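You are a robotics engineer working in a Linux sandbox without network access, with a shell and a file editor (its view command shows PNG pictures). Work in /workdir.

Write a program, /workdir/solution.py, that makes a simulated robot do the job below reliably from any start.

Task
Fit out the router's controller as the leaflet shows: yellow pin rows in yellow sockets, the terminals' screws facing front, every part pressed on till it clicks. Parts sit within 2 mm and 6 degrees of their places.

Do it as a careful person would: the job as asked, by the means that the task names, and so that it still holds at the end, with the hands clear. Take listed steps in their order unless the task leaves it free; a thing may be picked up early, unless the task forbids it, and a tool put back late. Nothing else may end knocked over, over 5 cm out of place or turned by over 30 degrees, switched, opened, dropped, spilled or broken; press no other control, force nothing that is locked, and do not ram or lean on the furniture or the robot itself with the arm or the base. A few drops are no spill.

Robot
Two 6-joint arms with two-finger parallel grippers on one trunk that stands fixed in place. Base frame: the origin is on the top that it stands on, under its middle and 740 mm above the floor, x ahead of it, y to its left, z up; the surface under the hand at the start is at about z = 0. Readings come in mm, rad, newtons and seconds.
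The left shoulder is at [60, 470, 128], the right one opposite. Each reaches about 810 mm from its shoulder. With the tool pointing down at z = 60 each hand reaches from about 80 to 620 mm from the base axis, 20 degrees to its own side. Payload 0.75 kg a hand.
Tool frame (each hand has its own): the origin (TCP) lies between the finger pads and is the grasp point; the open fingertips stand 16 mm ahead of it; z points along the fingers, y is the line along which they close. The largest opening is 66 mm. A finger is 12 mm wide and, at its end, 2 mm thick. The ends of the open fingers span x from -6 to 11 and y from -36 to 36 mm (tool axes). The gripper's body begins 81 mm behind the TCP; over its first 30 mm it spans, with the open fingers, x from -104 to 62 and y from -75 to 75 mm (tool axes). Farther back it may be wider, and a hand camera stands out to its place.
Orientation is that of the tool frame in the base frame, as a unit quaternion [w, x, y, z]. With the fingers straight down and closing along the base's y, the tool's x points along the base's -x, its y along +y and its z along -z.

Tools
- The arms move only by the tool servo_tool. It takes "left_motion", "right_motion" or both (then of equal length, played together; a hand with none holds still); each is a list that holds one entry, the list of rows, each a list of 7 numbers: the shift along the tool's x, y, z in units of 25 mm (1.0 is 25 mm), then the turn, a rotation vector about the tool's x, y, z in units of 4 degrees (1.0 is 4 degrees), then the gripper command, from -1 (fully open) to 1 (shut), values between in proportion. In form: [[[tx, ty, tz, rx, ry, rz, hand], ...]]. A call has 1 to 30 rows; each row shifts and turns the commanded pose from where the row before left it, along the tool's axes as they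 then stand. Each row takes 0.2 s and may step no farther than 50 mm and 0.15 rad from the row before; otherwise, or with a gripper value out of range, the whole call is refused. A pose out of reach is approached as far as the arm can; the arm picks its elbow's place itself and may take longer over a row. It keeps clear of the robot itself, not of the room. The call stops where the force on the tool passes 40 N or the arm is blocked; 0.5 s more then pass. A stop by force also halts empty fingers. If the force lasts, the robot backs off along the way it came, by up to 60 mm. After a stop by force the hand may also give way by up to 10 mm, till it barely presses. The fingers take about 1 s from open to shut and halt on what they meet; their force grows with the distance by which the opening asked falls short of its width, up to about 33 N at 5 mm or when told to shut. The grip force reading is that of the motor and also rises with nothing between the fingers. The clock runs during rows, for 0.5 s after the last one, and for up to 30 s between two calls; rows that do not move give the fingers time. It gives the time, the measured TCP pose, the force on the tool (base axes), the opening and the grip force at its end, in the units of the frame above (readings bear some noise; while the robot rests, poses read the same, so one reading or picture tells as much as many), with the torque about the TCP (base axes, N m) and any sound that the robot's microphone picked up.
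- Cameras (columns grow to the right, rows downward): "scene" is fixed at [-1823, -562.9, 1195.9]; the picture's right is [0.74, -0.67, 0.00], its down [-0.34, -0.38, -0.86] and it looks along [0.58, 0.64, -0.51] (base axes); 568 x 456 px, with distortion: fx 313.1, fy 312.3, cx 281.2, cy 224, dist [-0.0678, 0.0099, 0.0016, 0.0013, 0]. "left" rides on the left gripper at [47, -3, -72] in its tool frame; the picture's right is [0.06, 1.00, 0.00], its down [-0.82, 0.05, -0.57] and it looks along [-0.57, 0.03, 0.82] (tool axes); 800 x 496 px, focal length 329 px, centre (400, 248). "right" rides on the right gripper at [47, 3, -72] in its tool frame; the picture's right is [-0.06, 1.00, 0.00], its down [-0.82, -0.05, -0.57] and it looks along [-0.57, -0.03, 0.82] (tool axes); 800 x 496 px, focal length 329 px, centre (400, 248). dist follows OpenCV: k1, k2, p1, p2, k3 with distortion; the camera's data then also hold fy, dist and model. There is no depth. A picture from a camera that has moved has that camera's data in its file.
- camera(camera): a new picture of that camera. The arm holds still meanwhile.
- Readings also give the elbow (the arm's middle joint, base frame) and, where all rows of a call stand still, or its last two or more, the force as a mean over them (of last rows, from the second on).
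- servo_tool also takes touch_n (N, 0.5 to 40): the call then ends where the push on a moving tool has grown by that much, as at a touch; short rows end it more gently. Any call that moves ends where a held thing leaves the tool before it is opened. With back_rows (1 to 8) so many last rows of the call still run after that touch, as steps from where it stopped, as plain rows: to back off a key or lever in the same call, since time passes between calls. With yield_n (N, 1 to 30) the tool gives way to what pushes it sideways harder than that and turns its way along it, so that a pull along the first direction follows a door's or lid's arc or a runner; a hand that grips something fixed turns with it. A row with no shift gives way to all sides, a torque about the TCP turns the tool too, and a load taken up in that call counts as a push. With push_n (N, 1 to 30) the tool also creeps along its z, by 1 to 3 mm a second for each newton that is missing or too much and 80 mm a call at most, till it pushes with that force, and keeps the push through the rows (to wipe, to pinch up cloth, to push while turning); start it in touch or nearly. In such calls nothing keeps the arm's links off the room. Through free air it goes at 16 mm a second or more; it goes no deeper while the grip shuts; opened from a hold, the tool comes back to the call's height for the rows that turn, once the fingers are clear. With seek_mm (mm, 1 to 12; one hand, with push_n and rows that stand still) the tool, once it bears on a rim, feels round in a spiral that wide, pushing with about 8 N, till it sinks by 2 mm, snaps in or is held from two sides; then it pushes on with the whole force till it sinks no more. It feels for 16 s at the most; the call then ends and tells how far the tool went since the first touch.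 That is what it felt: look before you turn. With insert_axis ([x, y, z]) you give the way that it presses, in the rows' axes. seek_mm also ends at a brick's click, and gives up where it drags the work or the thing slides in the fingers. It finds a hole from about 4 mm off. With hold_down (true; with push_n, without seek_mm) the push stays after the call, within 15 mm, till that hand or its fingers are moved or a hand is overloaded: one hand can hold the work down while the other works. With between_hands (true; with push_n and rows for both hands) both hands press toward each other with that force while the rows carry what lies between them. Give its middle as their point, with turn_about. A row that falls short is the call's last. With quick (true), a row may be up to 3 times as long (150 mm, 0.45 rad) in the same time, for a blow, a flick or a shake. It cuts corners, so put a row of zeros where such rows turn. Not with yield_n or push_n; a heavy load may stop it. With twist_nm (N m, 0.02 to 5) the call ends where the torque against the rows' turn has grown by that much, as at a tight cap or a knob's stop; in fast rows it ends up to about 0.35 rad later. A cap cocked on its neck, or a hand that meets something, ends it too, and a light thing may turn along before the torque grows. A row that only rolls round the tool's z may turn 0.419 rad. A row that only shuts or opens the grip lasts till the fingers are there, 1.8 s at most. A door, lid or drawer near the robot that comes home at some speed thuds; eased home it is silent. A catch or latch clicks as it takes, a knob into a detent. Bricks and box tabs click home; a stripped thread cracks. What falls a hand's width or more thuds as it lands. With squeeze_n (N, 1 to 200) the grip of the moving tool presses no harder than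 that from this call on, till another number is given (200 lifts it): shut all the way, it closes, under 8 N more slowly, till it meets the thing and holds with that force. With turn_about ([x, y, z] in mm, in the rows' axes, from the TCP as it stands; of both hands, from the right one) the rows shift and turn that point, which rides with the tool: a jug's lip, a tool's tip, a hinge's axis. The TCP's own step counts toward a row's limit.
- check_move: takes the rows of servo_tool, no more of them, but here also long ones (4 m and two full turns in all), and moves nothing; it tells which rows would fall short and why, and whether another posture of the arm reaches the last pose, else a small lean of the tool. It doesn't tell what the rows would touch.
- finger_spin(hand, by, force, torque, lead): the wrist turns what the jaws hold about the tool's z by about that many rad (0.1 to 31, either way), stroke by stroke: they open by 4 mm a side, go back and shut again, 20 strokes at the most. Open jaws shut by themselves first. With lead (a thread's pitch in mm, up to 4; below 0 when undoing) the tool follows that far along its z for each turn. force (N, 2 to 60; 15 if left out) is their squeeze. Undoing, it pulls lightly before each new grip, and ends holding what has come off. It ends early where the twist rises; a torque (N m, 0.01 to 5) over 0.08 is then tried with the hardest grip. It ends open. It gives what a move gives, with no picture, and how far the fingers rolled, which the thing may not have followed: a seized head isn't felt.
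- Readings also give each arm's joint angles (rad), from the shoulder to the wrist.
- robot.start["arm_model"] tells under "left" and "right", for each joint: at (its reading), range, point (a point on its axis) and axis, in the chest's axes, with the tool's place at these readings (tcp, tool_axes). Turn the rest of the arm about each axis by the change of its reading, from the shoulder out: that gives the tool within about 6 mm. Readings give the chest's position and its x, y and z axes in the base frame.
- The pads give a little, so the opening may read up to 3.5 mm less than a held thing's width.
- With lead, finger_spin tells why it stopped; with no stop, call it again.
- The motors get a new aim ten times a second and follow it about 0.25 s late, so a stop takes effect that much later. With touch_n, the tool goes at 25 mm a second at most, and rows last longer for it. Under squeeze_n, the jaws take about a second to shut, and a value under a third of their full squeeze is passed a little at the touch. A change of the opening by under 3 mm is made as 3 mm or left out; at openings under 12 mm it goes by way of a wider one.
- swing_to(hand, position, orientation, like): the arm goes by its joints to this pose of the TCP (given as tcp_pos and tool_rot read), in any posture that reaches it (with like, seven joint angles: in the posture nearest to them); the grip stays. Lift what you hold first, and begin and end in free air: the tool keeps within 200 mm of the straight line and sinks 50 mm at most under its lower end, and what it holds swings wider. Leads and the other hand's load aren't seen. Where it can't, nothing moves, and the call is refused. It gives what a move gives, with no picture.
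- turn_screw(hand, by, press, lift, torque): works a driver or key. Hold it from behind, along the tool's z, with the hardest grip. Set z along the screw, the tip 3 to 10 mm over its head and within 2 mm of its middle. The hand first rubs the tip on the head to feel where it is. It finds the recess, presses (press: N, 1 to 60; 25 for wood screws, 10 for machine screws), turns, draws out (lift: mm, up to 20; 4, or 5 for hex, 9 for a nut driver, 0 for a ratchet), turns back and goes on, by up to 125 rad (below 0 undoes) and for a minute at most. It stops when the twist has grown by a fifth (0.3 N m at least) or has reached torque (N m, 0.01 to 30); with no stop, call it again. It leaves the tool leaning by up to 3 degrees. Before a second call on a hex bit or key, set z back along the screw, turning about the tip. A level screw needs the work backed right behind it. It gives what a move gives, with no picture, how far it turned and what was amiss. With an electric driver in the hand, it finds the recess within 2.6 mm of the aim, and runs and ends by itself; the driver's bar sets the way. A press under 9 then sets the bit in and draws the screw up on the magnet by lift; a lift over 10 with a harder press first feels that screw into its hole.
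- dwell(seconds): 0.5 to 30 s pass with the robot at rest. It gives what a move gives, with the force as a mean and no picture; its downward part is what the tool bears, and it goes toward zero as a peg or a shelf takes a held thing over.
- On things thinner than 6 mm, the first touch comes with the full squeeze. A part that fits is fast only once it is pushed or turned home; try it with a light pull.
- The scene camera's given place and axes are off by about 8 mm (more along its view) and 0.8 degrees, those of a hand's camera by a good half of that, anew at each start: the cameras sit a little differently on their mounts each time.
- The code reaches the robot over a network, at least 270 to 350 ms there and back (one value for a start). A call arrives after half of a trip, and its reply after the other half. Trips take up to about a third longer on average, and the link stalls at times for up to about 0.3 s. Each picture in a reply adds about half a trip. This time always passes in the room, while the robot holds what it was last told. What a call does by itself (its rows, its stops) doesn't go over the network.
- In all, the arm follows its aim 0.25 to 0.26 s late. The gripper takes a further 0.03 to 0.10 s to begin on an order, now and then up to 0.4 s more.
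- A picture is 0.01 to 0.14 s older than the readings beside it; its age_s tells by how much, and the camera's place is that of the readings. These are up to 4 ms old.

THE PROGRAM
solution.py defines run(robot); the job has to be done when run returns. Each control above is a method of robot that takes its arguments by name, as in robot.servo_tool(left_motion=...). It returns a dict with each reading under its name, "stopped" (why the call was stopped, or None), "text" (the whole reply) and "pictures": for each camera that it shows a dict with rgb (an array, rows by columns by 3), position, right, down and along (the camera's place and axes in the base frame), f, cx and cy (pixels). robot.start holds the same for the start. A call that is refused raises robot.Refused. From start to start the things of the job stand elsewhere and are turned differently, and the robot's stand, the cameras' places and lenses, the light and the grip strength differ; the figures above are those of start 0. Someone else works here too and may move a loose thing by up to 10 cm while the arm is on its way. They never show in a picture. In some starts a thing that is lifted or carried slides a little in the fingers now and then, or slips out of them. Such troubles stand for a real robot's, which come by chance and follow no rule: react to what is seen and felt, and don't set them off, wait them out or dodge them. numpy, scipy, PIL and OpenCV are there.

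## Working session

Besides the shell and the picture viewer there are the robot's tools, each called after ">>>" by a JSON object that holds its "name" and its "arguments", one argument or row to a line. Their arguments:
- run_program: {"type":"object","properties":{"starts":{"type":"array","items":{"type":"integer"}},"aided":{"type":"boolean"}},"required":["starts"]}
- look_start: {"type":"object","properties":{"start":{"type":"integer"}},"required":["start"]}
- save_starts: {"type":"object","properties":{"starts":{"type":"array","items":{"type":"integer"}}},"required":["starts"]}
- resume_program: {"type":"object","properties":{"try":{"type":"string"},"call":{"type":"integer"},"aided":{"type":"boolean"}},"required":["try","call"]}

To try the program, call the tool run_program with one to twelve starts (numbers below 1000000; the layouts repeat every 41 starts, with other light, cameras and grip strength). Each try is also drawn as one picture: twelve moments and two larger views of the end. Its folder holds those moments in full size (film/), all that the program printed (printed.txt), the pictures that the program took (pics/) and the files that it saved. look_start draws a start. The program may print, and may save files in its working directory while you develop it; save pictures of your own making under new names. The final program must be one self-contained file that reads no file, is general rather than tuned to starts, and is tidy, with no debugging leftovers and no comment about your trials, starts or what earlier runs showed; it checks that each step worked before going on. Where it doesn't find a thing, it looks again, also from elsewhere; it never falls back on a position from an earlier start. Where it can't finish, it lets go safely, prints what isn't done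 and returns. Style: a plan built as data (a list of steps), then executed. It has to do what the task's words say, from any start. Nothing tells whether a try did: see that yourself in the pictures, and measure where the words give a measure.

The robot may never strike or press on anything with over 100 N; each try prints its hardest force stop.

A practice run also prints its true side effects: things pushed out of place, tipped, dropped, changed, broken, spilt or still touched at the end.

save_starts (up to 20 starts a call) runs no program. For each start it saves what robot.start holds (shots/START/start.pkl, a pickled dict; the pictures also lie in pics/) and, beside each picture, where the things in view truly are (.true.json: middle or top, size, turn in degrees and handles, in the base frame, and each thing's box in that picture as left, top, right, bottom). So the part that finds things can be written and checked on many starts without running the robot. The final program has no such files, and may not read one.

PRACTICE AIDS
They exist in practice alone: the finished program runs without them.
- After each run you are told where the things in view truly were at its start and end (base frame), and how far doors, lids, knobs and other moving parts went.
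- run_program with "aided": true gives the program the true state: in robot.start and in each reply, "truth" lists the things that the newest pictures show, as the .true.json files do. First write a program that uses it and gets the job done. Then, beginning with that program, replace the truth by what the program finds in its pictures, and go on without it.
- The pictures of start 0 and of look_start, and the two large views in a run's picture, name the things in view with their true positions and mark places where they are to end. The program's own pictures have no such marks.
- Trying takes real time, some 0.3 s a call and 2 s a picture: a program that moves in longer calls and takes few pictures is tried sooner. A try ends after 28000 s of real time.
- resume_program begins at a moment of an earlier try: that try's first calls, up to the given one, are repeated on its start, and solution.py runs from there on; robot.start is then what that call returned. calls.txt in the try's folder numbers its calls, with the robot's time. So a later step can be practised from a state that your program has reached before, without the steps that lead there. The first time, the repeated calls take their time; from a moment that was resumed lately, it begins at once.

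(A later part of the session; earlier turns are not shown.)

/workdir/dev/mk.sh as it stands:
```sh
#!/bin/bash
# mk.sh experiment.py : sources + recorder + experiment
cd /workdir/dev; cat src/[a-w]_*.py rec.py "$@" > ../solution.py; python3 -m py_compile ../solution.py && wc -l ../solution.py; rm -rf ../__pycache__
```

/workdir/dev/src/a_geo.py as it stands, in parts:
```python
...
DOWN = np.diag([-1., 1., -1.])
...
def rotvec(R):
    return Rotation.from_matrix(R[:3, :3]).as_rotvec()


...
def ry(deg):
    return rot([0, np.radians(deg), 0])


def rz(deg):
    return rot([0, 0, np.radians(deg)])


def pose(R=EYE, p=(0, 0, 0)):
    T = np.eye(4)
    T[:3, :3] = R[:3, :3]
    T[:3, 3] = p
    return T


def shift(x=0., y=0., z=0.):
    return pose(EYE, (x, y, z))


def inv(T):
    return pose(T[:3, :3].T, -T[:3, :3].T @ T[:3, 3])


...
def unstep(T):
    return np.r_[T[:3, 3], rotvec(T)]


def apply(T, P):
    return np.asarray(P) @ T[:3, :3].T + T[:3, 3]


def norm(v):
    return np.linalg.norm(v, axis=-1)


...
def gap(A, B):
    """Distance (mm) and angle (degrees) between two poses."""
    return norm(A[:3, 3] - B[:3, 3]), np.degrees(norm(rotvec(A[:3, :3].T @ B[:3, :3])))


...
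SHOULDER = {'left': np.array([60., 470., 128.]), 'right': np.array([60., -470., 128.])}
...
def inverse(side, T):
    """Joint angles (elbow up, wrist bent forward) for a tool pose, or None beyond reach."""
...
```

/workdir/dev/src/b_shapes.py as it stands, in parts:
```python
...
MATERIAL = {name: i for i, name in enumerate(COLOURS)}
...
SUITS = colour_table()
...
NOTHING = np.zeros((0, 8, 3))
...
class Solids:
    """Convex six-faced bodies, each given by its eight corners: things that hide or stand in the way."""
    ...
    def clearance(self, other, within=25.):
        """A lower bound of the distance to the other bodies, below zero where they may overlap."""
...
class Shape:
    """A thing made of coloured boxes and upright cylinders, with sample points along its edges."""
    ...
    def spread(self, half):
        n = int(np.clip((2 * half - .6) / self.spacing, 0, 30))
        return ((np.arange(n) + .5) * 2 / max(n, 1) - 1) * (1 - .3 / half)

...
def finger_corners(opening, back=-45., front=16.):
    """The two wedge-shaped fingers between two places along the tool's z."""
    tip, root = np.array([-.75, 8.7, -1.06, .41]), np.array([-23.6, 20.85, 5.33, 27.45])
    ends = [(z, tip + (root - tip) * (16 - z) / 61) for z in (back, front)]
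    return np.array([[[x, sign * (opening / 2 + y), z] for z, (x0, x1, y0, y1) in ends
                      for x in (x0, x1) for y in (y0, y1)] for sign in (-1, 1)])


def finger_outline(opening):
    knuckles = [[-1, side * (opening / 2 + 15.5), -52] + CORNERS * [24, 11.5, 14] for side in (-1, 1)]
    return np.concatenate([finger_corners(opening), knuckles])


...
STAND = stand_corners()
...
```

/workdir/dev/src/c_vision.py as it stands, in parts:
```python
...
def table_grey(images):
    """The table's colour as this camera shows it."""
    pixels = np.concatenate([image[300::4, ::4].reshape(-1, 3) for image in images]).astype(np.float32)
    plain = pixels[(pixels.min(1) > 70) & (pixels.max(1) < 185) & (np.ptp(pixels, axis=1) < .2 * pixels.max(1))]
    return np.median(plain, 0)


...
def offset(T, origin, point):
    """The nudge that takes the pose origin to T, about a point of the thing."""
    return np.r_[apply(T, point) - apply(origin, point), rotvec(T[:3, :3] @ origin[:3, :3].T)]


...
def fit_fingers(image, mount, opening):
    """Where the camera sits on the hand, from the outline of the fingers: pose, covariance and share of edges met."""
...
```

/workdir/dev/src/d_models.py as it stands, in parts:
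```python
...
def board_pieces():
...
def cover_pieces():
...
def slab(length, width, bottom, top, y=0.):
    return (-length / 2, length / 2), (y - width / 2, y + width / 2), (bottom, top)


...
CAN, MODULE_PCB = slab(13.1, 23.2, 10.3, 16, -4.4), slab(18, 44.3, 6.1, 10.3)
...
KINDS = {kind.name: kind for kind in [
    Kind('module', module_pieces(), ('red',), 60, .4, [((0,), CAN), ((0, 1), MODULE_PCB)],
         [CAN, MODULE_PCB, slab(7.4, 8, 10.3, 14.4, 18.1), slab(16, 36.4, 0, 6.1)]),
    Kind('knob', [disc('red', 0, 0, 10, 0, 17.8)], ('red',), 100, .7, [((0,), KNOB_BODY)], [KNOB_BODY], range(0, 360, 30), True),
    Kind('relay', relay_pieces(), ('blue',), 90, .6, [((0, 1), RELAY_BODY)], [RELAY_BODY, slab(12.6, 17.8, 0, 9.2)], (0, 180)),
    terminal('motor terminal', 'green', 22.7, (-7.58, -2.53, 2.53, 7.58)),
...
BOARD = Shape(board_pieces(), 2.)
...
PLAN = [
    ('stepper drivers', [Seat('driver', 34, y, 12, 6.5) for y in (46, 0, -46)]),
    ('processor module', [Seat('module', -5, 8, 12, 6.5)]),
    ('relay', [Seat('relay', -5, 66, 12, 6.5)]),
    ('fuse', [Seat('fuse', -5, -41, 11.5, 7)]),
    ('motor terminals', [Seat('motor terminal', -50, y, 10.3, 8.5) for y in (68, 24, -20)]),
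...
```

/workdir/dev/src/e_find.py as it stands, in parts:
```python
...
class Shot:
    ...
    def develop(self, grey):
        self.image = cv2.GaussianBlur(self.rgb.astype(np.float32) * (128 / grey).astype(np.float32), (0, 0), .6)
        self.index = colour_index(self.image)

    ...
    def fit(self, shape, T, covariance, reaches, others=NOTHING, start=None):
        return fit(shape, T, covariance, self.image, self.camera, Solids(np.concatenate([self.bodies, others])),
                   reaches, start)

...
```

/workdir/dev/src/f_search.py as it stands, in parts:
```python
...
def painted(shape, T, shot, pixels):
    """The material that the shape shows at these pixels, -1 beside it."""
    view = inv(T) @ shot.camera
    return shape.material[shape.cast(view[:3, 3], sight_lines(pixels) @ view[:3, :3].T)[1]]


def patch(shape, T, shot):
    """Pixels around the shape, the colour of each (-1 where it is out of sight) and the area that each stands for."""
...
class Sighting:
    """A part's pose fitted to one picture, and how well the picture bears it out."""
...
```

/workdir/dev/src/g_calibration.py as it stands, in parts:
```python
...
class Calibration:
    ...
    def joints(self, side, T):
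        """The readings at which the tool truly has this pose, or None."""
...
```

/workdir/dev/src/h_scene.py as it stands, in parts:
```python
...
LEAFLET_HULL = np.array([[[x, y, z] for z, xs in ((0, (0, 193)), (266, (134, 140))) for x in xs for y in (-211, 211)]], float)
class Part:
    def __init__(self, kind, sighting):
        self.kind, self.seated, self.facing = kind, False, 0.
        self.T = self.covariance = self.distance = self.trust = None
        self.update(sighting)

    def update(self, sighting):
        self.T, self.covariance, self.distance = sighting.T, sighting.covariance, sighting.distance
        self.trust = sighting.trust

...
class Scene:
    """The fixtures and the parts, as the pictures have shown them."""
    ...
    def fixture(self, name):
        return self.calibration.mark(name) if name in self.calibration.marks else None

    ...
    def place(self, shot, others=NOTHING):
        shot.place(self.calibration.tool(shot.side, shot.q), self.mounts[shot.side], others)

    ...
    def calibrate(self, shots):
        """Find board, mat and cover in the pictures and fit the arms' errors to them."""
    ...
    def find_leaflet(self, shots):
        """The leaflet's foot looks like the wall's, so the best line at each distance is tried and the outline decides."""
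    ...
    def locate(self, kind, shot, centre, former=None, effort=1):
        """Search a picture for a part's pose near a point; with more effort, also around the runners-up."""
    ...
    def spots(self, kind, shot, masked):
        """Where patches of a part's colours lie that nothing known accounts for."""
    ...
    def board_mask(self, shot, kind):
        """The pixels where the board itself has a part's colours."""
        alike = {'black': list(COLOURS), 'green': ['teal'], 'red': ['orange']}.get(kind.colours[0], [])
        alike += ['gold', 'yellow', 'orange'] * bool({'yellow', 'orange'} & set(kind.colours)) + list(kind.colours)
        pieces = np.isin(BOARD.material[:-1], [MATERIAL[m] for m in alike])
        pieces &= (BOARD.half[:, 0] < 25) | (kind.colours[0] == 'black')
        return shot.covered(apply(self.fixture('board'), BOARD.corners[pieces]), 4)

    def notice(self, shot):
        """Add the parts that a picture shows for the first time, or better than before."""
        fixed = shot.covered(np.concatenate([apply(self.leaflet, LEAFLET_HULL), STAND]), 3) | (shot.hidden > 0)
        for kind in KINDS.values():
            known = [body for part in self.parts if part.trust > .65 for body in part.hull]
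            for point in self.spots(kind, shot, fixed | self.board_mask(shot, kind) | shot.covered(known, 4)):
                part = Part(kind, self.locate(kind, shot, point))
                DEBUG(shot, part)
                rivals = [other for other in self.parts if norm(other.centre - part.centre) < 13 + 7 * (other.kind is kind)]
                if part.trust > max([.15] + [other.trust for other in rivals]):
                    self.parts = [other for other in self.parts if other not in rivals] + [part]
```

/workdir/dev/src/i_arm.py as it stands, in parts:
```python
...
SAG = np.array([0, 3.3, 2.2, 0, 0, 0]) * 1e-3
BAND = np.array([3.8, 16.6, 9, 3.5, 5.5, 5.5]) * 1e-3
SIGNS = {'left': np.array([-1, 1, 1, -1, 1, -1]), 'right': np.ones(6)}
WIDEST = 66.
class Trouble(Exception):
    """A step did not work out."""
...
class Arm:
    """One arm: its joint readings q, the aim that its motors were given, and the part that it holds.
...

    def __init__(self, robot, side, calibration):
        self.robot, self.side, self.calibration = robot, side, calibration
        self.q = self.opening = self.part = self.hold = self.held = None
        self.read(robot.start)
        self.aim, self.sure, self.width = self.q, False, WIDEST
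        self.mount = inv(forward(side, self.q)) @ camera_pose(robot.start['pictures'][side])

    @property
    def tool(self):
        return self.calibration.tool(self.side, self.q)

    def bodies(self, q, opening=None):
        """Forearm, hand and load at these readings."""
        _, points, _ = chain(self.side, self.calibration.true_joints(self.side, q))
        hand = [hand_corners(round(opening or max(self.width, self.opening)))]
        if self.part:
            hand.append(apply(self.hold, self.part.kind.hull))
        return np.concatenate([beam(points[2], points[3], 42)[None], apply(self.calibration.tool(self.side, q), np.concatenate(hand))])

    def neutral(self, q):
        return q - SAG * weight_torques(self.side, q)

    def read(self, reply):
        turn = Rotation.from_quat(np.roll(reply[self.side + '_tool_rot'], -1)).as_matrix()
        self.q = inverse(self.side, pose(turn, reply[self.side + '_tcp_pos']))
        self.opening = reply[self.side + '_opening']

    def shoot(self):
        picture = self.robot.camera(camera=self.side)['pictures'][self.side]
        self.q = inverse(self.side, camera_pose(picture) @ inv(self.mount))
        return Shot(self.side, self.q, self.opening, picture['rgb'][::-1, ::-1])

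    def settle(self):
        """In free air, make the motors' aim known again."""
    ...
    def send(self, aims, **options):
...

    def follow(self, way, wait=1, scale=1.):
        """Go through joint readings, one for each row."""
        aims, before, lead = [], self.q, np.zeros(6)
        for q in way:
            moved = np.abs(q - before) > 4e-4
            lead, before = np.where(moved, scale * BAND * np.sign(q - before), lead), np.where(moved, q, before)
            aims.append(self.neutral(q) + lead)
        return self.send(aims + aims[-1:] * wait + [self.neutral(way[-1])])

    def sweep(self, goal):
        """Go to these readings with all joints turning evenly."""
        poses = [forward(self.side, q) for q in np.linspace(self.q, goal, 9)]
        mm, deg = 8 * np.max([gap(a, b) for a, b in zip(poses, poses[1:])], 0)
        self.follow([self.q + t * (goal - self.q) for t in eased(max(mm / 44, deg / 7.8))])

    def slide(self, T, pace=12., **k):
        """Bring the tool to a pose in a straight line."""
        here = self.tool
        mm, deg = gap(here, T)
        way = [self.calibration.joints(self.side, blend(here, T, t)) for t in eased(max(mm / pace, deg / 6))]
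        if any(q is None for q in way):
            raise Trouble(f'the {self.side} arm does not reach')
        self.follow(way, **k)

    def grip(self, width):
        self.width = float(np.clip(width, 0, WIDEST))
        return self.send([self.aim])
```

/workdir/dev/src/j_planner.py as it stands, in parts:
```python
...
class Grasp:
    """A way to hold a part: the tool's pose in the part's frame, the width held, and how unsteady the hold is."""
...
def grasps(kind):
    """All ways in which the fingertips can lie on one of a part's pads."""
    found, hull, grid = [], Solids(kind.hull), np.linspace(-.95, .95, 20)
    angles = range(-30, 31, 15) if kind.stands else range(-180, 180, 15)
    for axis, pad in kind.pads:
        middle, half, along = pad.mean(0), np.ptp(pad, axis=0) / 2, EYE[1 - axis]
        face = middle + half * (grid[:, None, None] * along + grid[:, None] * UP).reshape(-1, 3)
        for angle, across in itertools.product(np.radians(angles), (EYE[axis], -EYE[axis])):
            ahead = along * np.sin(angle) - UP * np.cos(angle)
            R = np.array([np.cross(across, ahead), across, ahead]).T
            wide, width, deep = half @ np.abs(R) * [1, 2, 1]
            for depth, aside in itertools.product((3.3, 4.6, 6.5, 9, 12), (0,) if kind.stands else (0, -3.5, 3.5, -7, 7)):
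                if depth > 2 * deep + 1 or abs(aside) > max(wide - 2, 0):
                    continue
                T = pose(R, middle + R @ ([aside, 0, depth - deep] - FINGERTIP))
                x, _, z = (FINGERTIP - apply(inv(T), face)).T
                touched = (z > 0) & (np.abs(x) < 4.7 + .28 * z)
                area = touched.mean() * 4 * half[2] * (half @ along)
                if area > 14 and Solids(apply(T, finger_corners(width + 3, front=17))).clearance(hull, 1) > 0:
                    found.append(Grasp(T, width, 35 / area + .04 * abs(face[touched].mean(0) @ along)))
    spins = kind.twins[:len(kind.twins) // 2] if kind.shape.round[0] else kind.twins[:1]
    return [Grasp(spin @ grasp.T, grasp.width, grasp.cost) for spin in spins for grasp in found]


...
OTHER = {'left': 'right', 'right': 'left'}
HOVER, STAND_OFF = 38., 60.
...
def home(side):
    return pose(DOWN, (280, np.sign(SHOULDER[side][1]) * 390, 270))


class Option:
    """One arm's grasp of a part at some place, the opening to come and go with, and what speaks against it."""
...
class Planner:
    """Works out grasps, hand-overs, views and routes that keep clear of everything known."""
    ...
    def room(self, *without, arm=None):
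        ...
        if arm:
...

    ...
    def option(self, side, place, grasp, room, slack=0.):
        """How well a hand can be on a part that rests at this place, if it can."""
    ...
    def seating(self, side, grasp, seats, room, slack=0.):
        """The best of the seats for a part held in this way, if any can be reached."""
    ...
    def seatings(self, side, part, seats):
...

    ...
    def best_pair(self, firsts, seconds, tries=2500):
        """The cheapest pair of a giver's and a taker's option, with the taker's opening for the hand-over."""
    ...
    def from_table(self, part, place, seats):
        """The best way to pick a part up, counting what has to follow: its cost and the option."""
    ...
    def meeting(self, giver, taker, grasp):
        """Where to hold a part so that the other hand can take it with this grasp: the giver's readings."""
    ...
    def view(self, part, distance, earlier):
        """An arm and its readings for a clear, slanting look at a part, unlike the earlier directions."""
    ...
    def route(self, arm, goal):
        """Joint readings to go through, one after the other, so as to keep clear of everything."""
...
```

```bash
cd /workdir/dev; python3 - <<'E'
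s=open('src/j_planner.py').read()
s=s.replace("if depth > 2 * deep + 1 or","if depth > 2 * deep + 3 or")
s=s.replace("""                touched = (z > 0) & (np.abs(x) < 4.7 + .28 * z)
                area = touched.mean() * 4 * half[2] * (half @ along)
                if area > 14 and Solids(apply(T, finger_corners(width + 3, front=17))).clearance(hull, 1) > 0:
                    found.append(Grasp(T, width, 35 / area + .04 * abs(face[touched].mean(0) @ along)))
""","""                touched = (z > 1.5) & (np.abs(x) < 4.7 + .28 * z)
                area = touched.mean() * 4 * half[2] * (half @ along)
                if area > 9 and Solids(apply(T, finger_corners(width + 3, front=17))).clearance(hull, 1) > 0:
                    found.append(Grasp(T, width, 28 / area + .05 * abs(face[touched].mean(0) @ along)))
""")
open('src/j_planner.py','w').write(s)
s=open('src/d_models.py').read()
s=s.replace("[((0,), CAN), ((0, 1), MODULE_PCB)]","[((0,), CAN), ((0,), MODULE_PCB), ((1,), slab(18, 44.3, 8.8, 10.3))]")
open('src/d_models.py','w').write(s)
s=open('src/h_scene.py').read()
a=s.index("    def notice(self, shot):")
s=s[:a]+'''    def loose(self, kind=None):
        return [part for part in self.parts if not part.seat and kind in (None, part.kind)]

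    def notice(self, shot, least=.15):
        """Add the parts that a picture shows for the first time, or better than before."""
        fixed = shot.covered(np.concatenate([apply(self.leaflet, LEAFLET_HULL), STAND]), 3) | (shot.hidden > 0)
        for kind in KINDS.values():
            known = [body for part in self.parts if part.trust > .65 or part.seat for body in part.hull]
            if sum(part.kind is kind and (part.trust > .65 or bool(part.seat)) for part in self.parts) >= COUNT[kind]:
                continue
            for point in self.spots(kind, shot, fixed | self.board_mask(shot, kind) | shot.covered(known, 4)):
                part = Part(kind, self.locate(kind, shot, point))
                rivals = [other for other in self.parts if norm(other.centre - part.centre) < 13 + 7 * (other.kind is kind)]
                if part.trust > max([least] + [2 if other.seat else other.trust for other in rivals]):
                    self.parts = [other for other in self.parts if other not in rivals] + [part]
        for kind in KINDS.values():
            ranked = sorted((part for part in self.parts if part.kind is kind), key=lambda part: -part.trust - bool(part.seat))
            spare = ranked[COUNT[kind] + any(part.trust < .6 for part in ranked[:COUNT[kind]]):]
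            self.parts = [part for part in self.parts if part not in spare]

    def follow(self, part, shot, covariance, span, others=NOTHING):
        """A fresh sighting of a part that is near where it was thought to be."""
        shape = part.kind.shape
        cells = 26 if part.kind.name == 'cover' else 17
        starts = [part.T] + sweep(shape, shot, part.centre, [part.T[:3, :3]], span, cells, 1)
        found = [Sighting(part.kind, shot, part.T, covariance, T, apply(T @ inv(part.T), others)) for T in starts]
        return max(found, key=lambda seen: seen.score)
'''
s=s.replace("self.kind, self.seated, self.facing = kind, False, 0.","self.kind, self.seat, self.facing = kind, None, 0.")
s=s.replace("""    @property
    def centre(self):""","""    def face(self, shot):
        \"\"\"Weigh up on which side a terminal's screws show, and turn its pose round if they are on the other.\"\"\"
        shape, turned = self.kind.shape, self.T @ pose(rz(180))
        pixels, colours, area = patch(shape, self.T, shot)
        bare = SUITS[MATERIAL[self.kind.colours[0]], colours]
        for sign, T in ((1, self.T), (-1, turned)):
            screws = (painted(shape, T, shot, pixels) == MATERIAL['screw']) & (colours >= 0)
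            self.facing += sign * area * (.7 - bare[screws]).sum() / 20
        if self.facing < 0:
            self.T, self.facing = turned, -self.facing

    @property
    def centre(self):""")
open('src/h_scene.py','w').write(s)
s=open('src/d_models.py').read()
s+="COUNT = {seats[0].kind: len(seats) for _, seats in PLAN}\n"
open('src/d_models.py','w').write(s)
s=open('src/i_arm.py').read()
a=s.index("    def follow(");b=s.index("    def sweep(")
s=s[:a]+'''    def follow(self, way, relax=True):
        """Go through joint readings, one for each row."""
        aims, before, lead = [], self.q, self.aim - self.neutral(self.q)
        for q in way:
            moved = np.abs(q - before) > 5e-4
            lead, before = np.where(moved, BAND * np.sign(q - before), lead), np.where(moved, q, before)
            aims.append(self.neutral(q) + lead)
        return self.send(aims + aims[-1:] + [self.neutral(way[-1])] * relax)

'''+s[b:]
s=s.replace("BAND = np.array([3.8, 16.6, 9, 3.5, 5.5, 5.5])","BAND = np.array([3.2, 18.5, 7.6, 3.3, 3.8, 4.4])").replace("def slide(self, T, pace=12., **k):","def slide(self, T, pace=12., relax=True):").replace("self.follow(way, **k)","self.follow(way, relax)")
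open('src/i_arm.py','w').write(s)
E
cat > src/k_cell.py <<'E'


# ---------------------------------------------------------------- doing the job

SURVEY = [(430, 280, 280, 0, 0), (300, 250, 280, 0, 0), (170, 250, 280, 0, -8), (220, 300, 260, -150, 0), (260, 170, 250, -80, 0)]
ASSEMBLY = Shape(board_pieces() + [(*p[:2], p[2] + 16, p[3], p[4] + 41.2, *p[5:]) for p in cover_pieces()], 2.5)


def along(T, covariance):
    """A covariance given in a frame's own axes, in the outer ones."""
    B = np.kron(np.eye(2), T[:3, :3])
    return B @ covariance @ B.T


class Cell:
    """The robot at its table."""

    def __init__(self, robot):
        self.scene = Scene()
        self.arms = {side: Arm(robot, side, self.scene.calibration) for side in SHOULDER}
        self.planner = Planner(self.scene, self.arms)

    def other(self, arm):
        return self.arms[OTHER[arm.side]]

    def look(self, arm, masking=True):
        shot, other = arm.shoot(), self.other(arm)
        shot.develop(self.scene.greys[arm.side])
        self.scene.place(shot, other.bodies(other.q) if masking else NOTHING)
        return shot

    def park(self, arm):
        if gap(arm.tool, home(arm.side))[0] > 25:
            self.travel(arm, home(arm.side), False)

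    def travel(self, arm, goal, make_way=True):
        """Take an arm through free air to a tool pose or to joint readings."""
        q = goal if goal.ndim == 1 else self.scene.calibration.joints(arm.side, goal)
        if q is None:
            raise Trouble(f'the {arm.side} arm does not reach')
        if make_way:
            self.park(self.other(arm))
        if not arm.sure:
            arm.settle()
        for via in self.planner.route(arm, q):
            arm.sweep(via)

    def survey(self):
        """Look the table over with both hands, calibrate the arms and find the parts."""
        scene, shots = self.scene, []
        for arm in sorted(self.arms.values(), key=lambda arm: -abs(arm.tool[1, 3])):
            arm.width = WIDEST
            self.travel(arm, shift(z=15) @ home(arm.side), False)
        for side, arm in self.arms.items():
            sign, own = np.sign(SHOULDER[side][1]), []
            for x, y, z, yaw, tilt in SURVEY:
                self.travel(arm, inverse(side, pose(rz(sign * yaw) @ ry(-tilt) @ DOWN, (x, sign * y, z))))
                own.append(arm.shoot())
                DEBUG('survey', own[-1])
            self.park(arm)
            scene.greys[side] = table_grey([shot.rgb for shot in own])
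            for shot in own:
                shot.develop(scene.greys[side])
            scene.mounts[side] = fit_fingers(np.max([shot.image for shot in own], 0), arm.mount, arm.opening)[0]
            shots += own
        scene.calibrate(shots)
        scene.find_leaflet(shots)
        for shot in shots:
            scene.notice(shot)
        DEBUG('surveyed', None, scene=scene)

    def examine(self, part):
        """Look closely at a part, from other sides if need be, till its pose is certain."""
        scene, kind, lines = self.scene, part.kind, []
        part.trust = part.facing = 0.
        for _ in range(4):
            arm, q, line = self.planner.view(part, 235 if kind.name == 'cover' else 150, lines)
            lines.append(line)
            self.travel(arm, q)
            shot = self.look(arm)
            seen = scene.locate(kind, shot, part.centre, part.T, 4)
            DEBUG('examine', shot, kind=kind, seen=seen, before=part.T)
            if seen.trust > max(part.trust - .1, .4):
                if gap(seen.T @ pose(rz(180)), part.T)[1] < 20 and 'terminal' in kind.name:
                    seen.T = seen.T @ pose(rz(180))
                part.facing *= gap(seen.T, part.T)[1] < 20
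                part.update(seen)
                if 'terminal' in kind.name:
                    part.face(shot)
                    DEBUG('facing', None, facing=part.facing)
            if part.trust > .62 and (part.facing > 1 or 'terminal' not in kind.name):
                break
            if part.trust == 0 and seen.trust < .2 and len(lines) > 1:
                break
        if part.trust == 0:
            scene.parts.remove(part)
        for neighbour in scene.loose():
            if neighbour is not part and norm(neighbour.centre - part.centre) < 75 and neighbour.distance > 200:
                seen = scene.locate(neighbour.kind, shot, neighbour.centre, neighbour.T)
                if seen.trust > .45:
                    neighbour.update(seen)
        scene.notice(shot, .42)
        if part not in scene.parts:
            raise Trouble(f'the {kind.name} is not where it was')

    def close_in(self, arm, part, grasp, backs, span, others=lambda: NOTHING):
        """Steer the open hand onto a part, looking at it at each distance on the way, and grip it."""
        for back in backs:
            shot = self.look(arm, masking=False)
            seen = self.scene.follow(part, shot, spread(span / 4, span / 3), span, others())
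            DEBUG('close_in', shot, kind=part.kind, seen=seen, before=part.T)
            if seen.trust < .3 or gap(seen.T, part.T)[1] > 15:
                raise Trouble(f'the {part.kind.name} is not as expected')
            part.T, span = seen.T, 5
            arm.slide(part.T @ grasp.T @ shift(z=-back))
        goal = part.T @ grasp.T
        for _ in range(3):
            miss = (inv(goal) @ arm.tool)[:3, 3]
            DEBUG('miss', None, miss=miss)
            if (np.abs(miss) < [1.3, 1.5, 1.]).all():
                break
            arm.slide(goal)
        arm.grip(0)
        DEBUG('gripped', None, opening=arm.opening, width=grasp.width)
        if not max(grasp.width - 4.5, .6) < arm.opening < grasp.width + 2.5:
            raise Trouble(f'the grip on the {part.kind.name} is not right')
        arm.part, arm.hold, arm.held = part, inv(grasp.T), arm.opening

    def inspect(self, arm, shot=None):
        """Measure how the part sits in the fingers."""
        part, shot = arm.part, shot or self.look(arm)
        part.T = shot.tool @ arm.hold
        seen = self.scene.follow(part, shot, along(shot.tool, spread([2, .5, 2], [1.5, 5, 1.5])), 5)
        DEBUG('inspect', shot, kind=part.kind, seen=seen, before=part.T)
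        if seen.trust < .25:
            raise Trouble(f'the {part.kind.name} is not in the hand as expected')
        part.T, arm.hold = seen.T, inv(shot.tool) @ seen.T

    def pick(self, part, option):
        arm = self.arms[option.side]
        arm.width = option.opening
        self.travel(arm, part.T @ option.grasp.T @ shift(z=-HOVER))
        self.close_in(arm, part, option.grasp, (15, 0), 10)
        arm.slide(shift(z=HOVER) @ arm.tool)
        self.inspect(arm)

    def hand_over(self, giver, grasp, opening):
        taker, part = self.other(giver), giver.part
        self.travel(giver, self.planner.meeting(giver, taker, grasp))
        self.inspect(giver)
        taker.width = opening
        self.travel(taker, part.T @ grasp.T @ shift(z=-STAND_OFF), False)
        fingers = apply(inv(giver.hold), finger_outline(giver.opening + 2))
        self.close_in(taker, part, grasp, (32, 15, 0), 24, lambda: apply(part.T, fingers))
        giver.part = None
        giver.grip(giver.opening + 10)
        giver.slide(giver.tool @ shift(z=-STAND_OFF))
        self.park(giver)
        self.inspect(taker)

    def sight_board(self, arm, board):
        """The board's pose as this hand's camera sees it now, with the held part measured in the same picture."""
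        shot = self.look(arm)
        if arm.part:
            self.inspect(arm, shot)
        covered = any(part.seat and part.kind.name == 'cover' for part in self.scene.parts)
        others = [part.hull for part in self.scene.parts if not (part.seat and part.kind.name == 'cover')]
        T, covariance, edges = shot.fit(ASSEMBLY if covered else BOARD, board, spread(3, 1), (10, 7, 5, 3, 2, 2), np.concatenate(others))
        DEBUG('board', shot, T=T, before=board, edges=edges, covariance=covariance, covered=covered)
        if edges < .4:
            raise Trouble('the board is not where it was')
        return T

    def seat(self, arm, option):
        seat, board = option.seat, self.scene.fixture('board')

        def goal(height):
            return board @ shift(z=height) @ seat.T @ option.twin @ inv(arm.hold)

        self.travel(arm, goal(seat.entry + 22))
        board = self.sight_board(arm, board)
        for _ in range(4):
            arm.slide(goal(seat.entry + 5))
            board = self.sight_board(arm, board)
            miss = unstep(inv(board @ seat.T @ option.twin) @ arm.part.T)
            DEBUG('hover', None, miss=np.r_[miss[:3], np.degrees(miss[3:])])
            if norm(miss[:2]) < .8 and norm(miss[3:]) < .025:
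                break
        PUSH(self, arm, option, goal, board)
E
cat > rec.py <<'E'

# ---- dev recorder
import pickle, time
LOG=[];COUNTER=[0]
class Rec:
    def __init__(s,robot): s.r=robot; s.start=robot.start; s.Refused=robot.Refused; LOG.append(dict(kind='start',o={k:v for k,v in robot.start.items() if k!='pictures'}))
    def __getattr__(s,n):
        f=getattr(s.r,n)
        def g(**k):
            t=time.time(); o=f(**k); COUNTER[0]+=1
            LOG.append(dict(kind=n,args=k,o={a:b for a,b in o.items() if a!='pictures'},real=time.time()-t,call=COUNTER[0],cpu=time.process_time())); return o
        return g
def note(**k): LOG.append(dict(kind='note',**k))
def save(): pickle.dump(LOG,open('log.pkl','wb'))
def f6(T): return np.r_[T[:3,3],np.degrees(rotvec(T))].round(1).tolist()
def DEBUG(tag,shot,**k):
    e=dict(kind='debug',tag=tag,call=COUNTER[0]);txt=''
    if shot is not None: e.update(side=shot.side,q=shot.q,opening=shot.opening,tool=shot.tool,camera=shot.camera,bodies=shot.bodies)
    for a,b in k.items():
        if a=='seen': e.update(T=b.T,trust=b.trust,covariance=b.covariance);txt+=f' trust {b.trust:.2f} share {b.share:.2f}'
        elif a=='kind': e['name']=b.name;txt+=' '+b.name
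        elif a=='scene':
            e.update(mounts=b.mounts,greys=b.greys,terms={s:x.copy() for s,x in b.calibration.terms.items()},marks={s:x.copy() for s,x in b.calibration.marks.items()},leaflet=b.leaflet,parts=[(p.kind.name,p.T,p.trust) for p in b.parts])
            txt+=f" board {b.calibration.marks['board'].round(2)} "+' '.join(f'{p.kind.name[:3]}{p.centre.round().astype(int).tolist()}{p.trust:.2f}' for p in b.parts).replace(', ',',')
        else:
            e[a]=b
            if a not in('before','T','covariance'): txt+=f' {a} {np.round(b,2).tolist() if isinstance(b,(float,np.ndarray,np.floating)) else b}'
    if 'before' in e:
        F=shot.tool if tag in('inspect','close_in') else np.eye(4);m=KINDS[e['name']].shape.middle if 'name' in e else np.zeros(3);x=offset(e['T'],e['before'],m)
        txt+=f" moved {np.r_[x[:3]@F[:3,:3],np.degrees(x[3:]@F[:3,:3])].round(1).tolist()}"
    LOG.append(e)
    if tag!='survey': print(COUNTER[0],tag+txt,flush=True)
E
cat > e4.py <<'E'
def brief(o,side): return ' | '.join(f'{k}: {v}' for k,v in o.items() if k not in('text','pictures','truth') and not any(w in k for w in('joint','elbow','chest',OTHER[side]+'_')))
def PUSH(cell,arm,option,goal,board):
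    seat=option.seat
    def where(tag):
        b=cell.sight_board(arm,board);print('   ',tag,f6(inv(b@seat.T@option.twin)@arm.part.T))
    arm.slide(goal(seat.entry-1),5,False);where('touch')
    o=arm.send([arm.aim]*10,push_n=25,seek_mm=3,insert_axis=(-arm.tool[2,:3]).tolist());print(brief(o,arm.side));where('pushed')
    arm.sure=False;part=arm.part;arm.part=None
    arm.grip(option.opening);arm.slide(arm.tool@shift(z=-40))
    shot=cell.look(arm);part.T=board@seat.T@option.twin;b=shot.fit(BOARD,board,spread(3,1),(10,7,5,3,2,2),part.hull)[0];seen=cell.scene.follow(part,shot,spread(3,3),8);DEBUG('after',shot,kind=part.kind,seen=seen,before=b@seat.T@option.twin)
    part.seat=seat;part.T=cell.scene.fixture('board')@seat.T@option.twin
def run(robot):
    robot=Rec(robot);cell=Cell(robot);sc=cell.scene;pl=cell.planner
    try:
        cell.survey()
        for name,seats in [PLAN[4],PLAN[1]]:
            seats=list(seats)
            for part in sorted(sc.loose(seats[0].kind),key=lambda p:-p.trust)[:len(seats)]:
                try:
                    cell.examine(part);cost,o=pl.from_table(part,part.T,seats);print('plan',cost)
                    if cost>20: continue
                    cell.pick(part,o);arm=cell.arms[o.side];g=Grasp(inv(arm.hold),o.grasp.width)
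                    st=pl.seating(arm.side,g,seats,pl.room(),1.5)
                    if not st:
                        c,_,st,op=pl.best_pair([Option(0,arm.side,g,0)],pl.seatings(OTHER[arm.side],part,seats));print('pass',c)
                        cell.hand_over(arm,st.grasp,op);arm=cell.other(arm)
                    cell.seat(arm,st);seats.remove(st.seat)
                except Trouble as e:
                    print('TROUBLE',e,[x['o']['text'][:300] for x in LOG if x['kind']=='servo_tool' and (x['o']['stopped'] or any('reach' in k for k in x['o']))][-1:])
                    if any(a.part or a.width==0 for a in cell.arms.values()): return
    finally: save()
E
./mk.sh e4.py
```

```text
1708 ../solution.py
```

>>> {"name": "run_program", "arguments": {
  "starts": [3,0]
}}

```text
start 3: the program ran to its end; ended at 289 s after 132 calls; force stops 0; side effects: none; picture: runs/012_start3/film.png
truly, at the start (base frame, mm): stepper driver middle [435.0, 281.0, 11.0], turned 23.0 degrees; processor module middle [345.0, 264.0, 18.0], turned 5.0 degrees; relay middle [417.0, 310.0, 8.0], turned -107.0 degrees; fuse middle [318.0, 354.0, 2.0], turned 91.0 degrees; motor terminal middle [254.0, 245.0, 21.0], turned -123.0 degrees; motor terminal middle [310.0, 208.0, 21.0], turned -85.0 degrees; motor terminal middle [268.0, 198.0, 21.0], turned -89.0 degrees; cover middle [184.0, -283.0, 8.0], turned -137.0 degrees; fan middle [364.0, -118.0, 14.0], turned 148.0 degrees; speed knob middle [319.0, -379.0, 9.0], turned -51.0 degrees; controller leaflet middle [528.0, 5.0, 133.0], turned -89.0 degrees
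truly, at the end (base frame, mm): stepper driver middle [187.0, 39.0, 11.0], turned 160.0 degrees; processor module middle [262.0, 6.0, 27.0], turned -90.0 degrees; motor terminal middle [217.0, 24.0, 22.0], turned -90.0 degrees; cover middle [184.0, -283.0, 8.0], turned -137.0 degrees; fan middle [364.0, -118.0, 14.0], turned 148.0 degrees; speed knob middle [319.0, -379.0, 9.0], turned -51.0 degrees; controller leaflet middle [528.0, 5.0, 133.0], turned -89.0 degrees; stop pin middle [280.0, -558.0, 26.0], turned -90.0 degrees; rest button middle [225.0, -558.0, 21.0], turned -90.0 degrees; heel post middle [335.0, -580.0, 31.0], turned -90.0 degrees; stop pin middle [280.0, -610.0, 26.0], turned -90.0 degrees; rest button middle [225.0, -610.0, 21.0], turned -90.0 degrees; heel post middle [335.0, -640.0, 31.0], turned -90.0 degrees; stop pin middle [280.0, -662.0, 26.0], turned -90.0 degrees; rest button middle [225.0, -662.0, 21.0], turned -90.0 degrees
 left_mean force: [-0.26, -0.62, 11.85] | left_moment: [0.25, -0.01, -0.01] | left_opening: 11.2 | left_grip_force: 30.9 | the left tool went since the first touch: [-0.2, 0.5, -1.2] | heard: snap | stopped in row 10 (left hand): it sank and bears again, or is held from two sides; the commanded pose is now the measured one
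102 inspect motor terminal trust 0.72 share 0.78 moved [0.2, 0.1, -0.6, 0.1, 1.6, -0.3]
102 board edges 0.87 covered False moved [0.1, -0.2, -0.2, 0.0, 0.0, -0.0]
    pushed [-0.2, 2.1, 2.6, 2.3, 0.0, 1.1]
105 after motor terminal trust 0.87 share 1.00 moved [-0.1, 0.6, 1.5, 0.5, 0.3, 0.2]
108 examine module trust 0.74 share 0.81 moved [2.0, -2.3, -2.1, -0.6, 0.0, -0.8]
plan 1.2767704644122744
110 close_in module trust 0.86 share 1.00 moved [-0.2, -0.2, -0.2, 0.6, -0.4, -0.6]
112 close_in module trust 0.78 share 1.00 moved [-0.3, -0.0, 0.0, 0.0, -0.2, 0.1]
113 miss miss [1.17, 0.07, 1.02]
114 miss miss [-1.29, -0.22, -1.53]
115 miss miss [0.88, -0.06, 0.82]
116 gripped opening 17.1 width 18.0
118 inspect module trust 0.70 share 0.91 moved [-0.7, 0.1, -0.8, -0.7, -0.2, -0.1]
121 inspect module trust 0.70 share 0.91 moved [-0.4, 0.0, 0.4, -0.9, -0.0, 0.1]
121 board edges 0.82 covered False moved [0.3, -2.2, 1.7, 0.2, -0.0, -0.0]
123 inspect module trust 0.70 share 0.90 moved [0.3, -0.0, -0.5, -0.3, 0.3, -0.0]
123 board edges 0.81 covered False moved [-0.1, 0.0, -0.2, -0.0, 0.0, -0.0]
123 hover miss [0.2, 1.21, 14.38, 0.36, -0.53, -0.2]
125 inspect module trust 0.75 share 0.90 moved [0.2, -0.0, -0.3, -0.3, -0.1, -0.0]
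125 board edges 0.81 covered False moved [-0.2, -0.1, -0.0, 0.0, 0.0, -0.0]
125 hover miss [-0.23, 0.11, 13.18, -0.13, -0.33, -0.15]
127 inspect module trust 0.76 share 0.90 moved [0.1, -0.0, -0.2, -0.1, -0.0, 0.0]
127 board edges 0.81 covered False moved [0.2, -0.1, -0.1, -0.0, -0.0, -0.0]
    touch [0.0, -0.4, 7.8, -0.2, -0.3, -0.1]
stopped: None | time: 283.0 | left_tcp_pos: [263.9, 7.5, 36.4] | left_tool_rot: [-0.022, 0.712, 0.702, -0.023] | left_force: [-8.1, 1.2, 16.3] | left_mean force: [-2.98, 1.24, 12.07] | left_moment: [0.43, 0.11, -0.07] | left_opening: 17.1 | left_grip_force: 30.9 | the left tool went since the first touch: [0.5, 2.8, 0.2]
129 inspect module trust 0.78 share 0.90 moved [0.1, -0.0, -0.1, 0.1, 0.0, -0.1]
129 board edges 0.82 covered False moved [-0.0, -0.3, -0.2, -0.0, -0.0, -0.0]
    pushed [0.2, 2.1, 7.2, -0.6, 1.0, 0.2]
132 after module trust 0.24 share 0.88 moved [-1.3, -8.5, 2.1, 0.8, 0.7, 3.7]

start 0: the program ran to its end; ended at 327 s after 151 calls; force stops 0; side effects: none; picture: runs/012_start0/film.png
truly, at the start (base frame, mm): stepper driver middle [301.0, 189.0, 17.0], turned 155.0 degrees; stepper driver middle [348.0, 289.0, 11.0], turned 14.0 degrees; cover middle [237.0, -287.0, 8.0], turned 105.0 degrees; fan middle [80.0, -313.0, 14.0], turned 92.0 degrees; controller leaflet middle [488.0, -112.0, 133.0], turned -101.0 degrees
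truly, at the end (base frame, mm): processor module middle [89.0, 331.0, 8.0], turned -178.0 degrees; relay middle [76.0, 203.0, 8.0], turned -55.0 degrees; fuse middle [324.0, -64.0, 2.0], turned -171.0 degrees; cover middle [237.0, -287.0, 8.0], turned 105.0 degrees; fan middle [80.0, -313.0, 14.0], turned 92.0 degrees; stop pin middle [230.0, -608.0, 26.0], turned -90.0 degrees; heel post middle [285.0, -630.0, 31.0], turned -90.0 degrees; stop pin middle [230.0, -660.0, 26.0], turned -90.0 degrees; heel post middle [285.0, -690.0, 31.0], turned -90.0 degrees; controller leaflet middle [488.0, -112.0, 133.0], turned -101.0 degrees; stop pin middle [230.0, -712.0, 26.0], turned -90.0 degrees
.1, 0.1, 1.7, 0.2, -0.2, 0.1]
132 inspect motor terminal trust 0.75 share 0.75 moved [0.7, -0.1, -0.9, 0.0, 1.3, -0.2]
132 board edges 0.8 covered False moved [0.1, -0.1, -0.1, 0.1, 0.0, 0.1]
132 hover miss [1.59, 2.45, 14.17, 1.08, -0.0, 0.5]
134 inspect motor terminal trust 0.73 share 0.75 moved [0.4, -0.2, -0.5, 1.0, 1.1, -0.1]
134 board edges 0.81 covered False moved [0.1, -0.1, 0.0, 0.0, -0.0, -0.0]
134 hover miss [-0.34, 2.43, 8.47, 1.56, 1.29, 0.21]
136 inspect motor terminal trust 0.74 share 0.75 moved [0.1, -0.0, -0.1, 0.2, 0.1, 0.0]
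136 board edges 0.8 covered False moved [0.1, -0.0, -0.0, -0.0, -0.0, -0.0]
136 hover miss [-0.63, 1.65, 7.18, 0.51, 0.55, 0.18]
138 inspect motor terminal trust 0.73 share 0.75 moved [0.3, -0.1, -0.4, 0.1, 0.6, -0.0]
138 board edges 0.81 covered False moved [-0.1, -0.1, 0.0, -0.1, 0.0, 0.0]
138 hover miss [-0.78, 2.03, 8.26, 1.2, 0.29, 0.06]
140 inspect motor terminal trust 0.71 share 0.75 moved [0.2, -0.1, -0.2, 0.5, 0.5, -0.0]
140 board edges 0.8 covered False moved [0.1, 0.0, 0.0, 0.1, 0.0, 0.0]
    touch [-0.9, 2.2, 8.4, 0.8, 0.7, 0.0]
stopped: stopped in row 10 (left hand): it sank and bears again, or is held from two sides; the commanded pose is now the measured one | time: 310.2 | left_tcp_pos: [160.7, -83.2, 33.0] | left_tool_rot: [0.075, 0.723, 0.687, -0.005] | left_force: [-0.6, 2.7, -0.4] | left_mean force: [-2.27, 3.36, 12.83] | left_moment: [-0.09, -0.04, -0.08] | left_opening: 11.2 | left_grip_force: 32.7 | the left tool went since the first touch: [-0.1, 1.1, -3.6] | stopped in row 10 (left hand): it sank and bears again, or is held from two sides; the commanded pose is now the measured one
142 inspect motor terminal trust 0.72 share 0.75 moved [-0.1, 0.1, -0.0, 0.4, -0.1, -0.0]
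142 board edges 0.8 covered False moved [0.4, -0.1, -0.1, 0.1, -0.0, 0.0]
    pushed [-0.8, 2.1, 4.5, -2.3, 0.3, 0.3]
145 after motor terminal trust 0.85 share 1.00 moved [-0.4, 0.3, 2.4, 0.9, 2.3, 0.0]
148 examine module trust 0.74 share 0.90 moved [1.4, -1.7, -0.7, -0.3, 5.4, 1.5]
plan 2.1901653133915877
150 close_in module trust 0.73 share 1.00 moved [-0.4, -0.6, -0.3, 0.9, 1.3, 1.0]
TROUBLE the left arm was held up ['time: 327.1\nleft_tcp_pos: [86.8, 321.3, 56.1]\nleft_tool_rot: [0.024, 1.0, -0.008, 0.015]\nleft_force: [1.1, 2.9, 5.3]\nleft_moment: [0.23, 0.03, -0.05]\nleft_opening: 32.0\nleft_grip_force: 0.0\nleft_joint angles: [1.421, -0.585, 0.0, 2.7, -0.026, 0.974, -1.724]\nleft_elbow: [42.8, 585.0, 411.1]\nleft hand']
```

```bash
cd /workdir/runs; cut -c1-420 012_start3/printed.txt | head -70
```

```text
26 surveyed board [270.62   1.54   0.  ] rel[419,312,8]0.83 dri[437,284,12]0.72 mod[347,266,20]0.93 mot[313,210,22]0.66 mot[271,199,22]0.75 mot[257,247,21]0.75 fus[321,356,3]0.93 pow[224,177,22]0.85 dri[163,79,11]0.76 dri[190,40,11]0.85 fan[371,-123,7]0.92 kno[323,-377,10]0.93 cov[188,-282,7]0.98
28 examine motor terminal trust 0.95 share 1.00 moved [0.7, -2.5, 1.1, 76.7, -47.4, 0.1]
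28 facing facing 2.87
plan 0.41568160810789756
30 close_in motor terminal trust 0.91 share 1.00 moved [-0.2, 0.6, 0.5, 0.8, 0.4, 0.1]
32 close_in motor terminal trust 0.81 share 1.00 moved [-0.4, -0.2, 0.1, 0.4, -0.2, 0.2]
33 miss miss [0.62, -1.33, 2.13]
34 miss miss [-1.12, 1.05, -1.24]
35 miss miss [0.59, -1.91, 2.44]
37 gripped opening 11.2 width 12.0
39 inspect motor terminal trust 0.85 share 0.79 moved [0.0, 0.1, 2.0, 0.3, -0.1, -0.2]
43 inspect motor terminal trust 0.83 share 0.79 moved [0.1, -0.0, 0.0, -0.0, 0.2, -0.1]
43 board edges 0.86 covered False moved [0.2, -2.8, 1.2, 0.3, 0.1, -0.0]
45 inspect motor terminal trust 0.74 share 0.79 moved [0.1, -0.0, -0.4, 0.1, -0.3, 0.1]
45 board edges 0.82 covered False moved [0.1, -0.1, -0.1, 0.0, 0.0, -0.0]
45 hover miss [-0.45, -0.59, 13.14, -0.42, -0.02, -0.01]
47 inspect motor terminal trust 0.80 share 0.78 moved [1.1, -0.3, -1.2, 1.1, 2.6, -0.2]
47 board edges 0.81 covered False moved [-0.0, -0.2, 0.2, -0.0, -0.0, -0.0]
    touch [-0.3, 2.4, 8.1, 2.5, 0.9, 0.3]
stopped: stopped in row 10 (left hand): it sank and bears again, or is held from two sides; the commanded pose is now the measured one | time: 119.5 | left_tcp_pos: [218.0, 64.9, 38.3] | left_tool_rot: [-0.003, 0.711, 0.703, 0.002] | left_force: [-2.0, 2.9, -4.0] | left_mean force: [-0.78, 0.73, 14.44] | left_moment: [-0.27, -0.1, -0.06] | left_opening: 11.2 | left_grip_force: 31.3 | the left tool went since the firs
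49 inspect motor terminal trust 0.76 share 0.79 moved [-0.0, 0.1, 0.0, -0.6, 0.3, -0.1]
49 board edges 0.78 covered False moved [0.1, -0.4, -0.0, 0.0, -0.0, 0.0]
    pushed [-0.4, 1.9, 2.3, 2.4, 0.6, 0.5]
52 after motor terminal trust 0.91 share 1.00 moved [-0.2, 1.0, 2.5, 1.6, 1.0, -0.1]
56 examine motor terminal trust 0.89 share 0.98 moved [0.0, 0.0, 0.9, 0.4, -0.3, 0.5]
56 facing facing 2.74
plan 0.4155848422921209
58 close_in motor terminal trust 0.89 share 1.00 moved [-0.1, -0.1, 0.5, -1.0, 0.1, -0.3]
60 close_in motor terminal trust 0.83 share 1.00 moved [-0.2, -0.1, -0.4, 1.4, -0.3, 0.4]
61 miss miss [1.5, -0.01, 1.7]
62 miss miss [-1.07, -0.29, -0.94]
63 gripped opening 11.2 width 12.0
65 inspect motor terminal trust 0.79 share 0.78 moved [0.3, 0.2, 1.2, -0.5, 0.1, -0.1]
68 inspect motor terminal trust 0.77 share 0.78 moved [0.2, -0.1, -0.4, 0.5, -0.1, -0.1]
68 board edges 0.87 covered False moved [0.3, -2.3, 1.6, 0.3, 0.1, -0.1]
70 inspect motor terminal trust 0.66 share 0.78 moved [0.2, -0.1, -0.4, 0.3, -0.1, -0.1]
70 board edges 0.84 covered False moved [-0.0, -0.3, 0.0, -0.0, -0.0, -0.0]
70 hover miss [0.24, 0.73, 14.19, -0.23, 0.04, 0.16]
72 inspect motor terminal trust 0.76 share 0.78 moved [-0.1, 0.1, 0.3, -0.1, 0.2, 0.6]
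72 board edges 0.86 covered False moved [-0.1, -0.2, -0.0, 0.1, 0.0, -0.0]
    touch [0.7, -0.5, 7.9, -0.2, -0.4, -0.7]
stopped: stopped in row 10 (left hand): it sank and bears again, or is held from two sides; the commanded pose is now the measured one | time: 167.4 | left_tcp_pos: [217.9, 21.0, 37.3] | left_tool_rot: [0.004, 0.715, 0.7, 0.002] | left_force: [-1.5, 4.7, -4.7] | left_mean force: [-0.29, 3.23, 11.93] | left_moment: [-0.26, 0.06, -0.04] | left_opening: 11.2 | left_grip_force: 31.8 | the left tool went since the first t
74 inspect motor terminal trust 0.76 share 0.78 moved [-0.2, 0.2, 0.2, -0.3, 0.2, -0.0]
74 board edges 0.85 covered False moved [0.2, -0.3, -0.0, 0.0, 0.0, 0.0]
    pushed [0.3, 0.1, 0.8, -0.5, -1.2, -0.8]
77 after motor terminal trust 0.88 share 1.00 moved [-0.3, 0.9, 2.1, 1.3, 1.0, -0.2]
80 examine motor terminal trust 0.94 share 1.00 moved [-0.7, 0.9, 1.9, -0.2, -0.1, 0.9]
80 facing facing 2.75
plan 0.41561725182519904
82 close_in motor terminal trust 0.89 share 1.00 moved [-0.2, -0.0, 0.1, -0.3, 0.3, 0.0]
84 close_in motor terminal trust 0.88 share 1.00 moved [-0.3, -0.3, 0.4, 1.2, 0.0, 0.2]
85 miss miss [-0.2, -0.25, 1.3]
86 miss miss [-0.29, -0.19, -0.93]
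87 gripped opening 11.2 width 12.0
89 inspect motor terminal trust 0.83 share 0.78 moved [0.4, 0.2, 1.1, -0.4, 0.0, 0.0]
92 inspect motor terminal trust 0.78 share 0.78 moved [0.2, 0.0, -0.3, -0.2, -0.0, -0.2]
92 board edges 0.89 covered False moved [0.1, -2.1, 2.0, 0.2, 0.1, -0.1]
94 inspect motor terminal trust 0.69 share 0.78 moved [0.1, -0.1, -0.2, 0.8, -0.1, 0.1]
94 board edges 0.89 covered False moved [0.3, 0.0, -0.0, 0.0, -0.0, -0.0]
94 hover miss [0.54, -1.38, 15.41, -0.34, 0.57, 0.01]
96 inspect motor terminal trust 0.74 share 0.78 moved [-0.0, -0.0, 0.0, 0.2, 0.0, 0.1]
96 board edges 0.88 covered False moved [-0.1, -0.1, 0.0, -0.0, 0.0, 0.0]
96 hover miss [1.07, -0.76, 14.22, -0.09, 0.01, -0.04]
98 inspect motor terminal trust 0.75 share 0.78 moved [-0.2, 0.1, 0.5, -0.1, 0.1, 0.6]
98 board edges 0.88 covered False moved [-0.1, -0.1, -0.1, 0.0, -0.0, 0.0]
98 hover miss [0.15, 0.34, 12.29, 0.29, -0.35, -0.74]
100 inspect motor terminal trust 0.72 share 0.78 moved [1.4, -0.2, -1.6, 0.2, 2.7, -0.8]
100 board edges 0.87 covered False moved [-0.1, -0.1, 0.1, 0.0, 0.0, -0.0]
    touch [-0.6, 2.2, 7.9, 2.6, 0.2, 0.9]
stopped: stopped in row 10 (left hand): it sank and bears again, or is held from two sides; the commanded pose is now the measured one | time: 221.4 | left_tcp_pos: [218.0, -23.2, 37.2] | left_tool_rot: [0.01, 0.708, 0.706, -0.009] | left_force: [2.3, -4.6, 1.4] | left_mean force: [-0.26, -0.62, 11.85] | left_moment: [0.25, -0.01, -0.01] | left_opening: 11.2 | left_grip_force: 30.9 | the left tool went since the firs
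```

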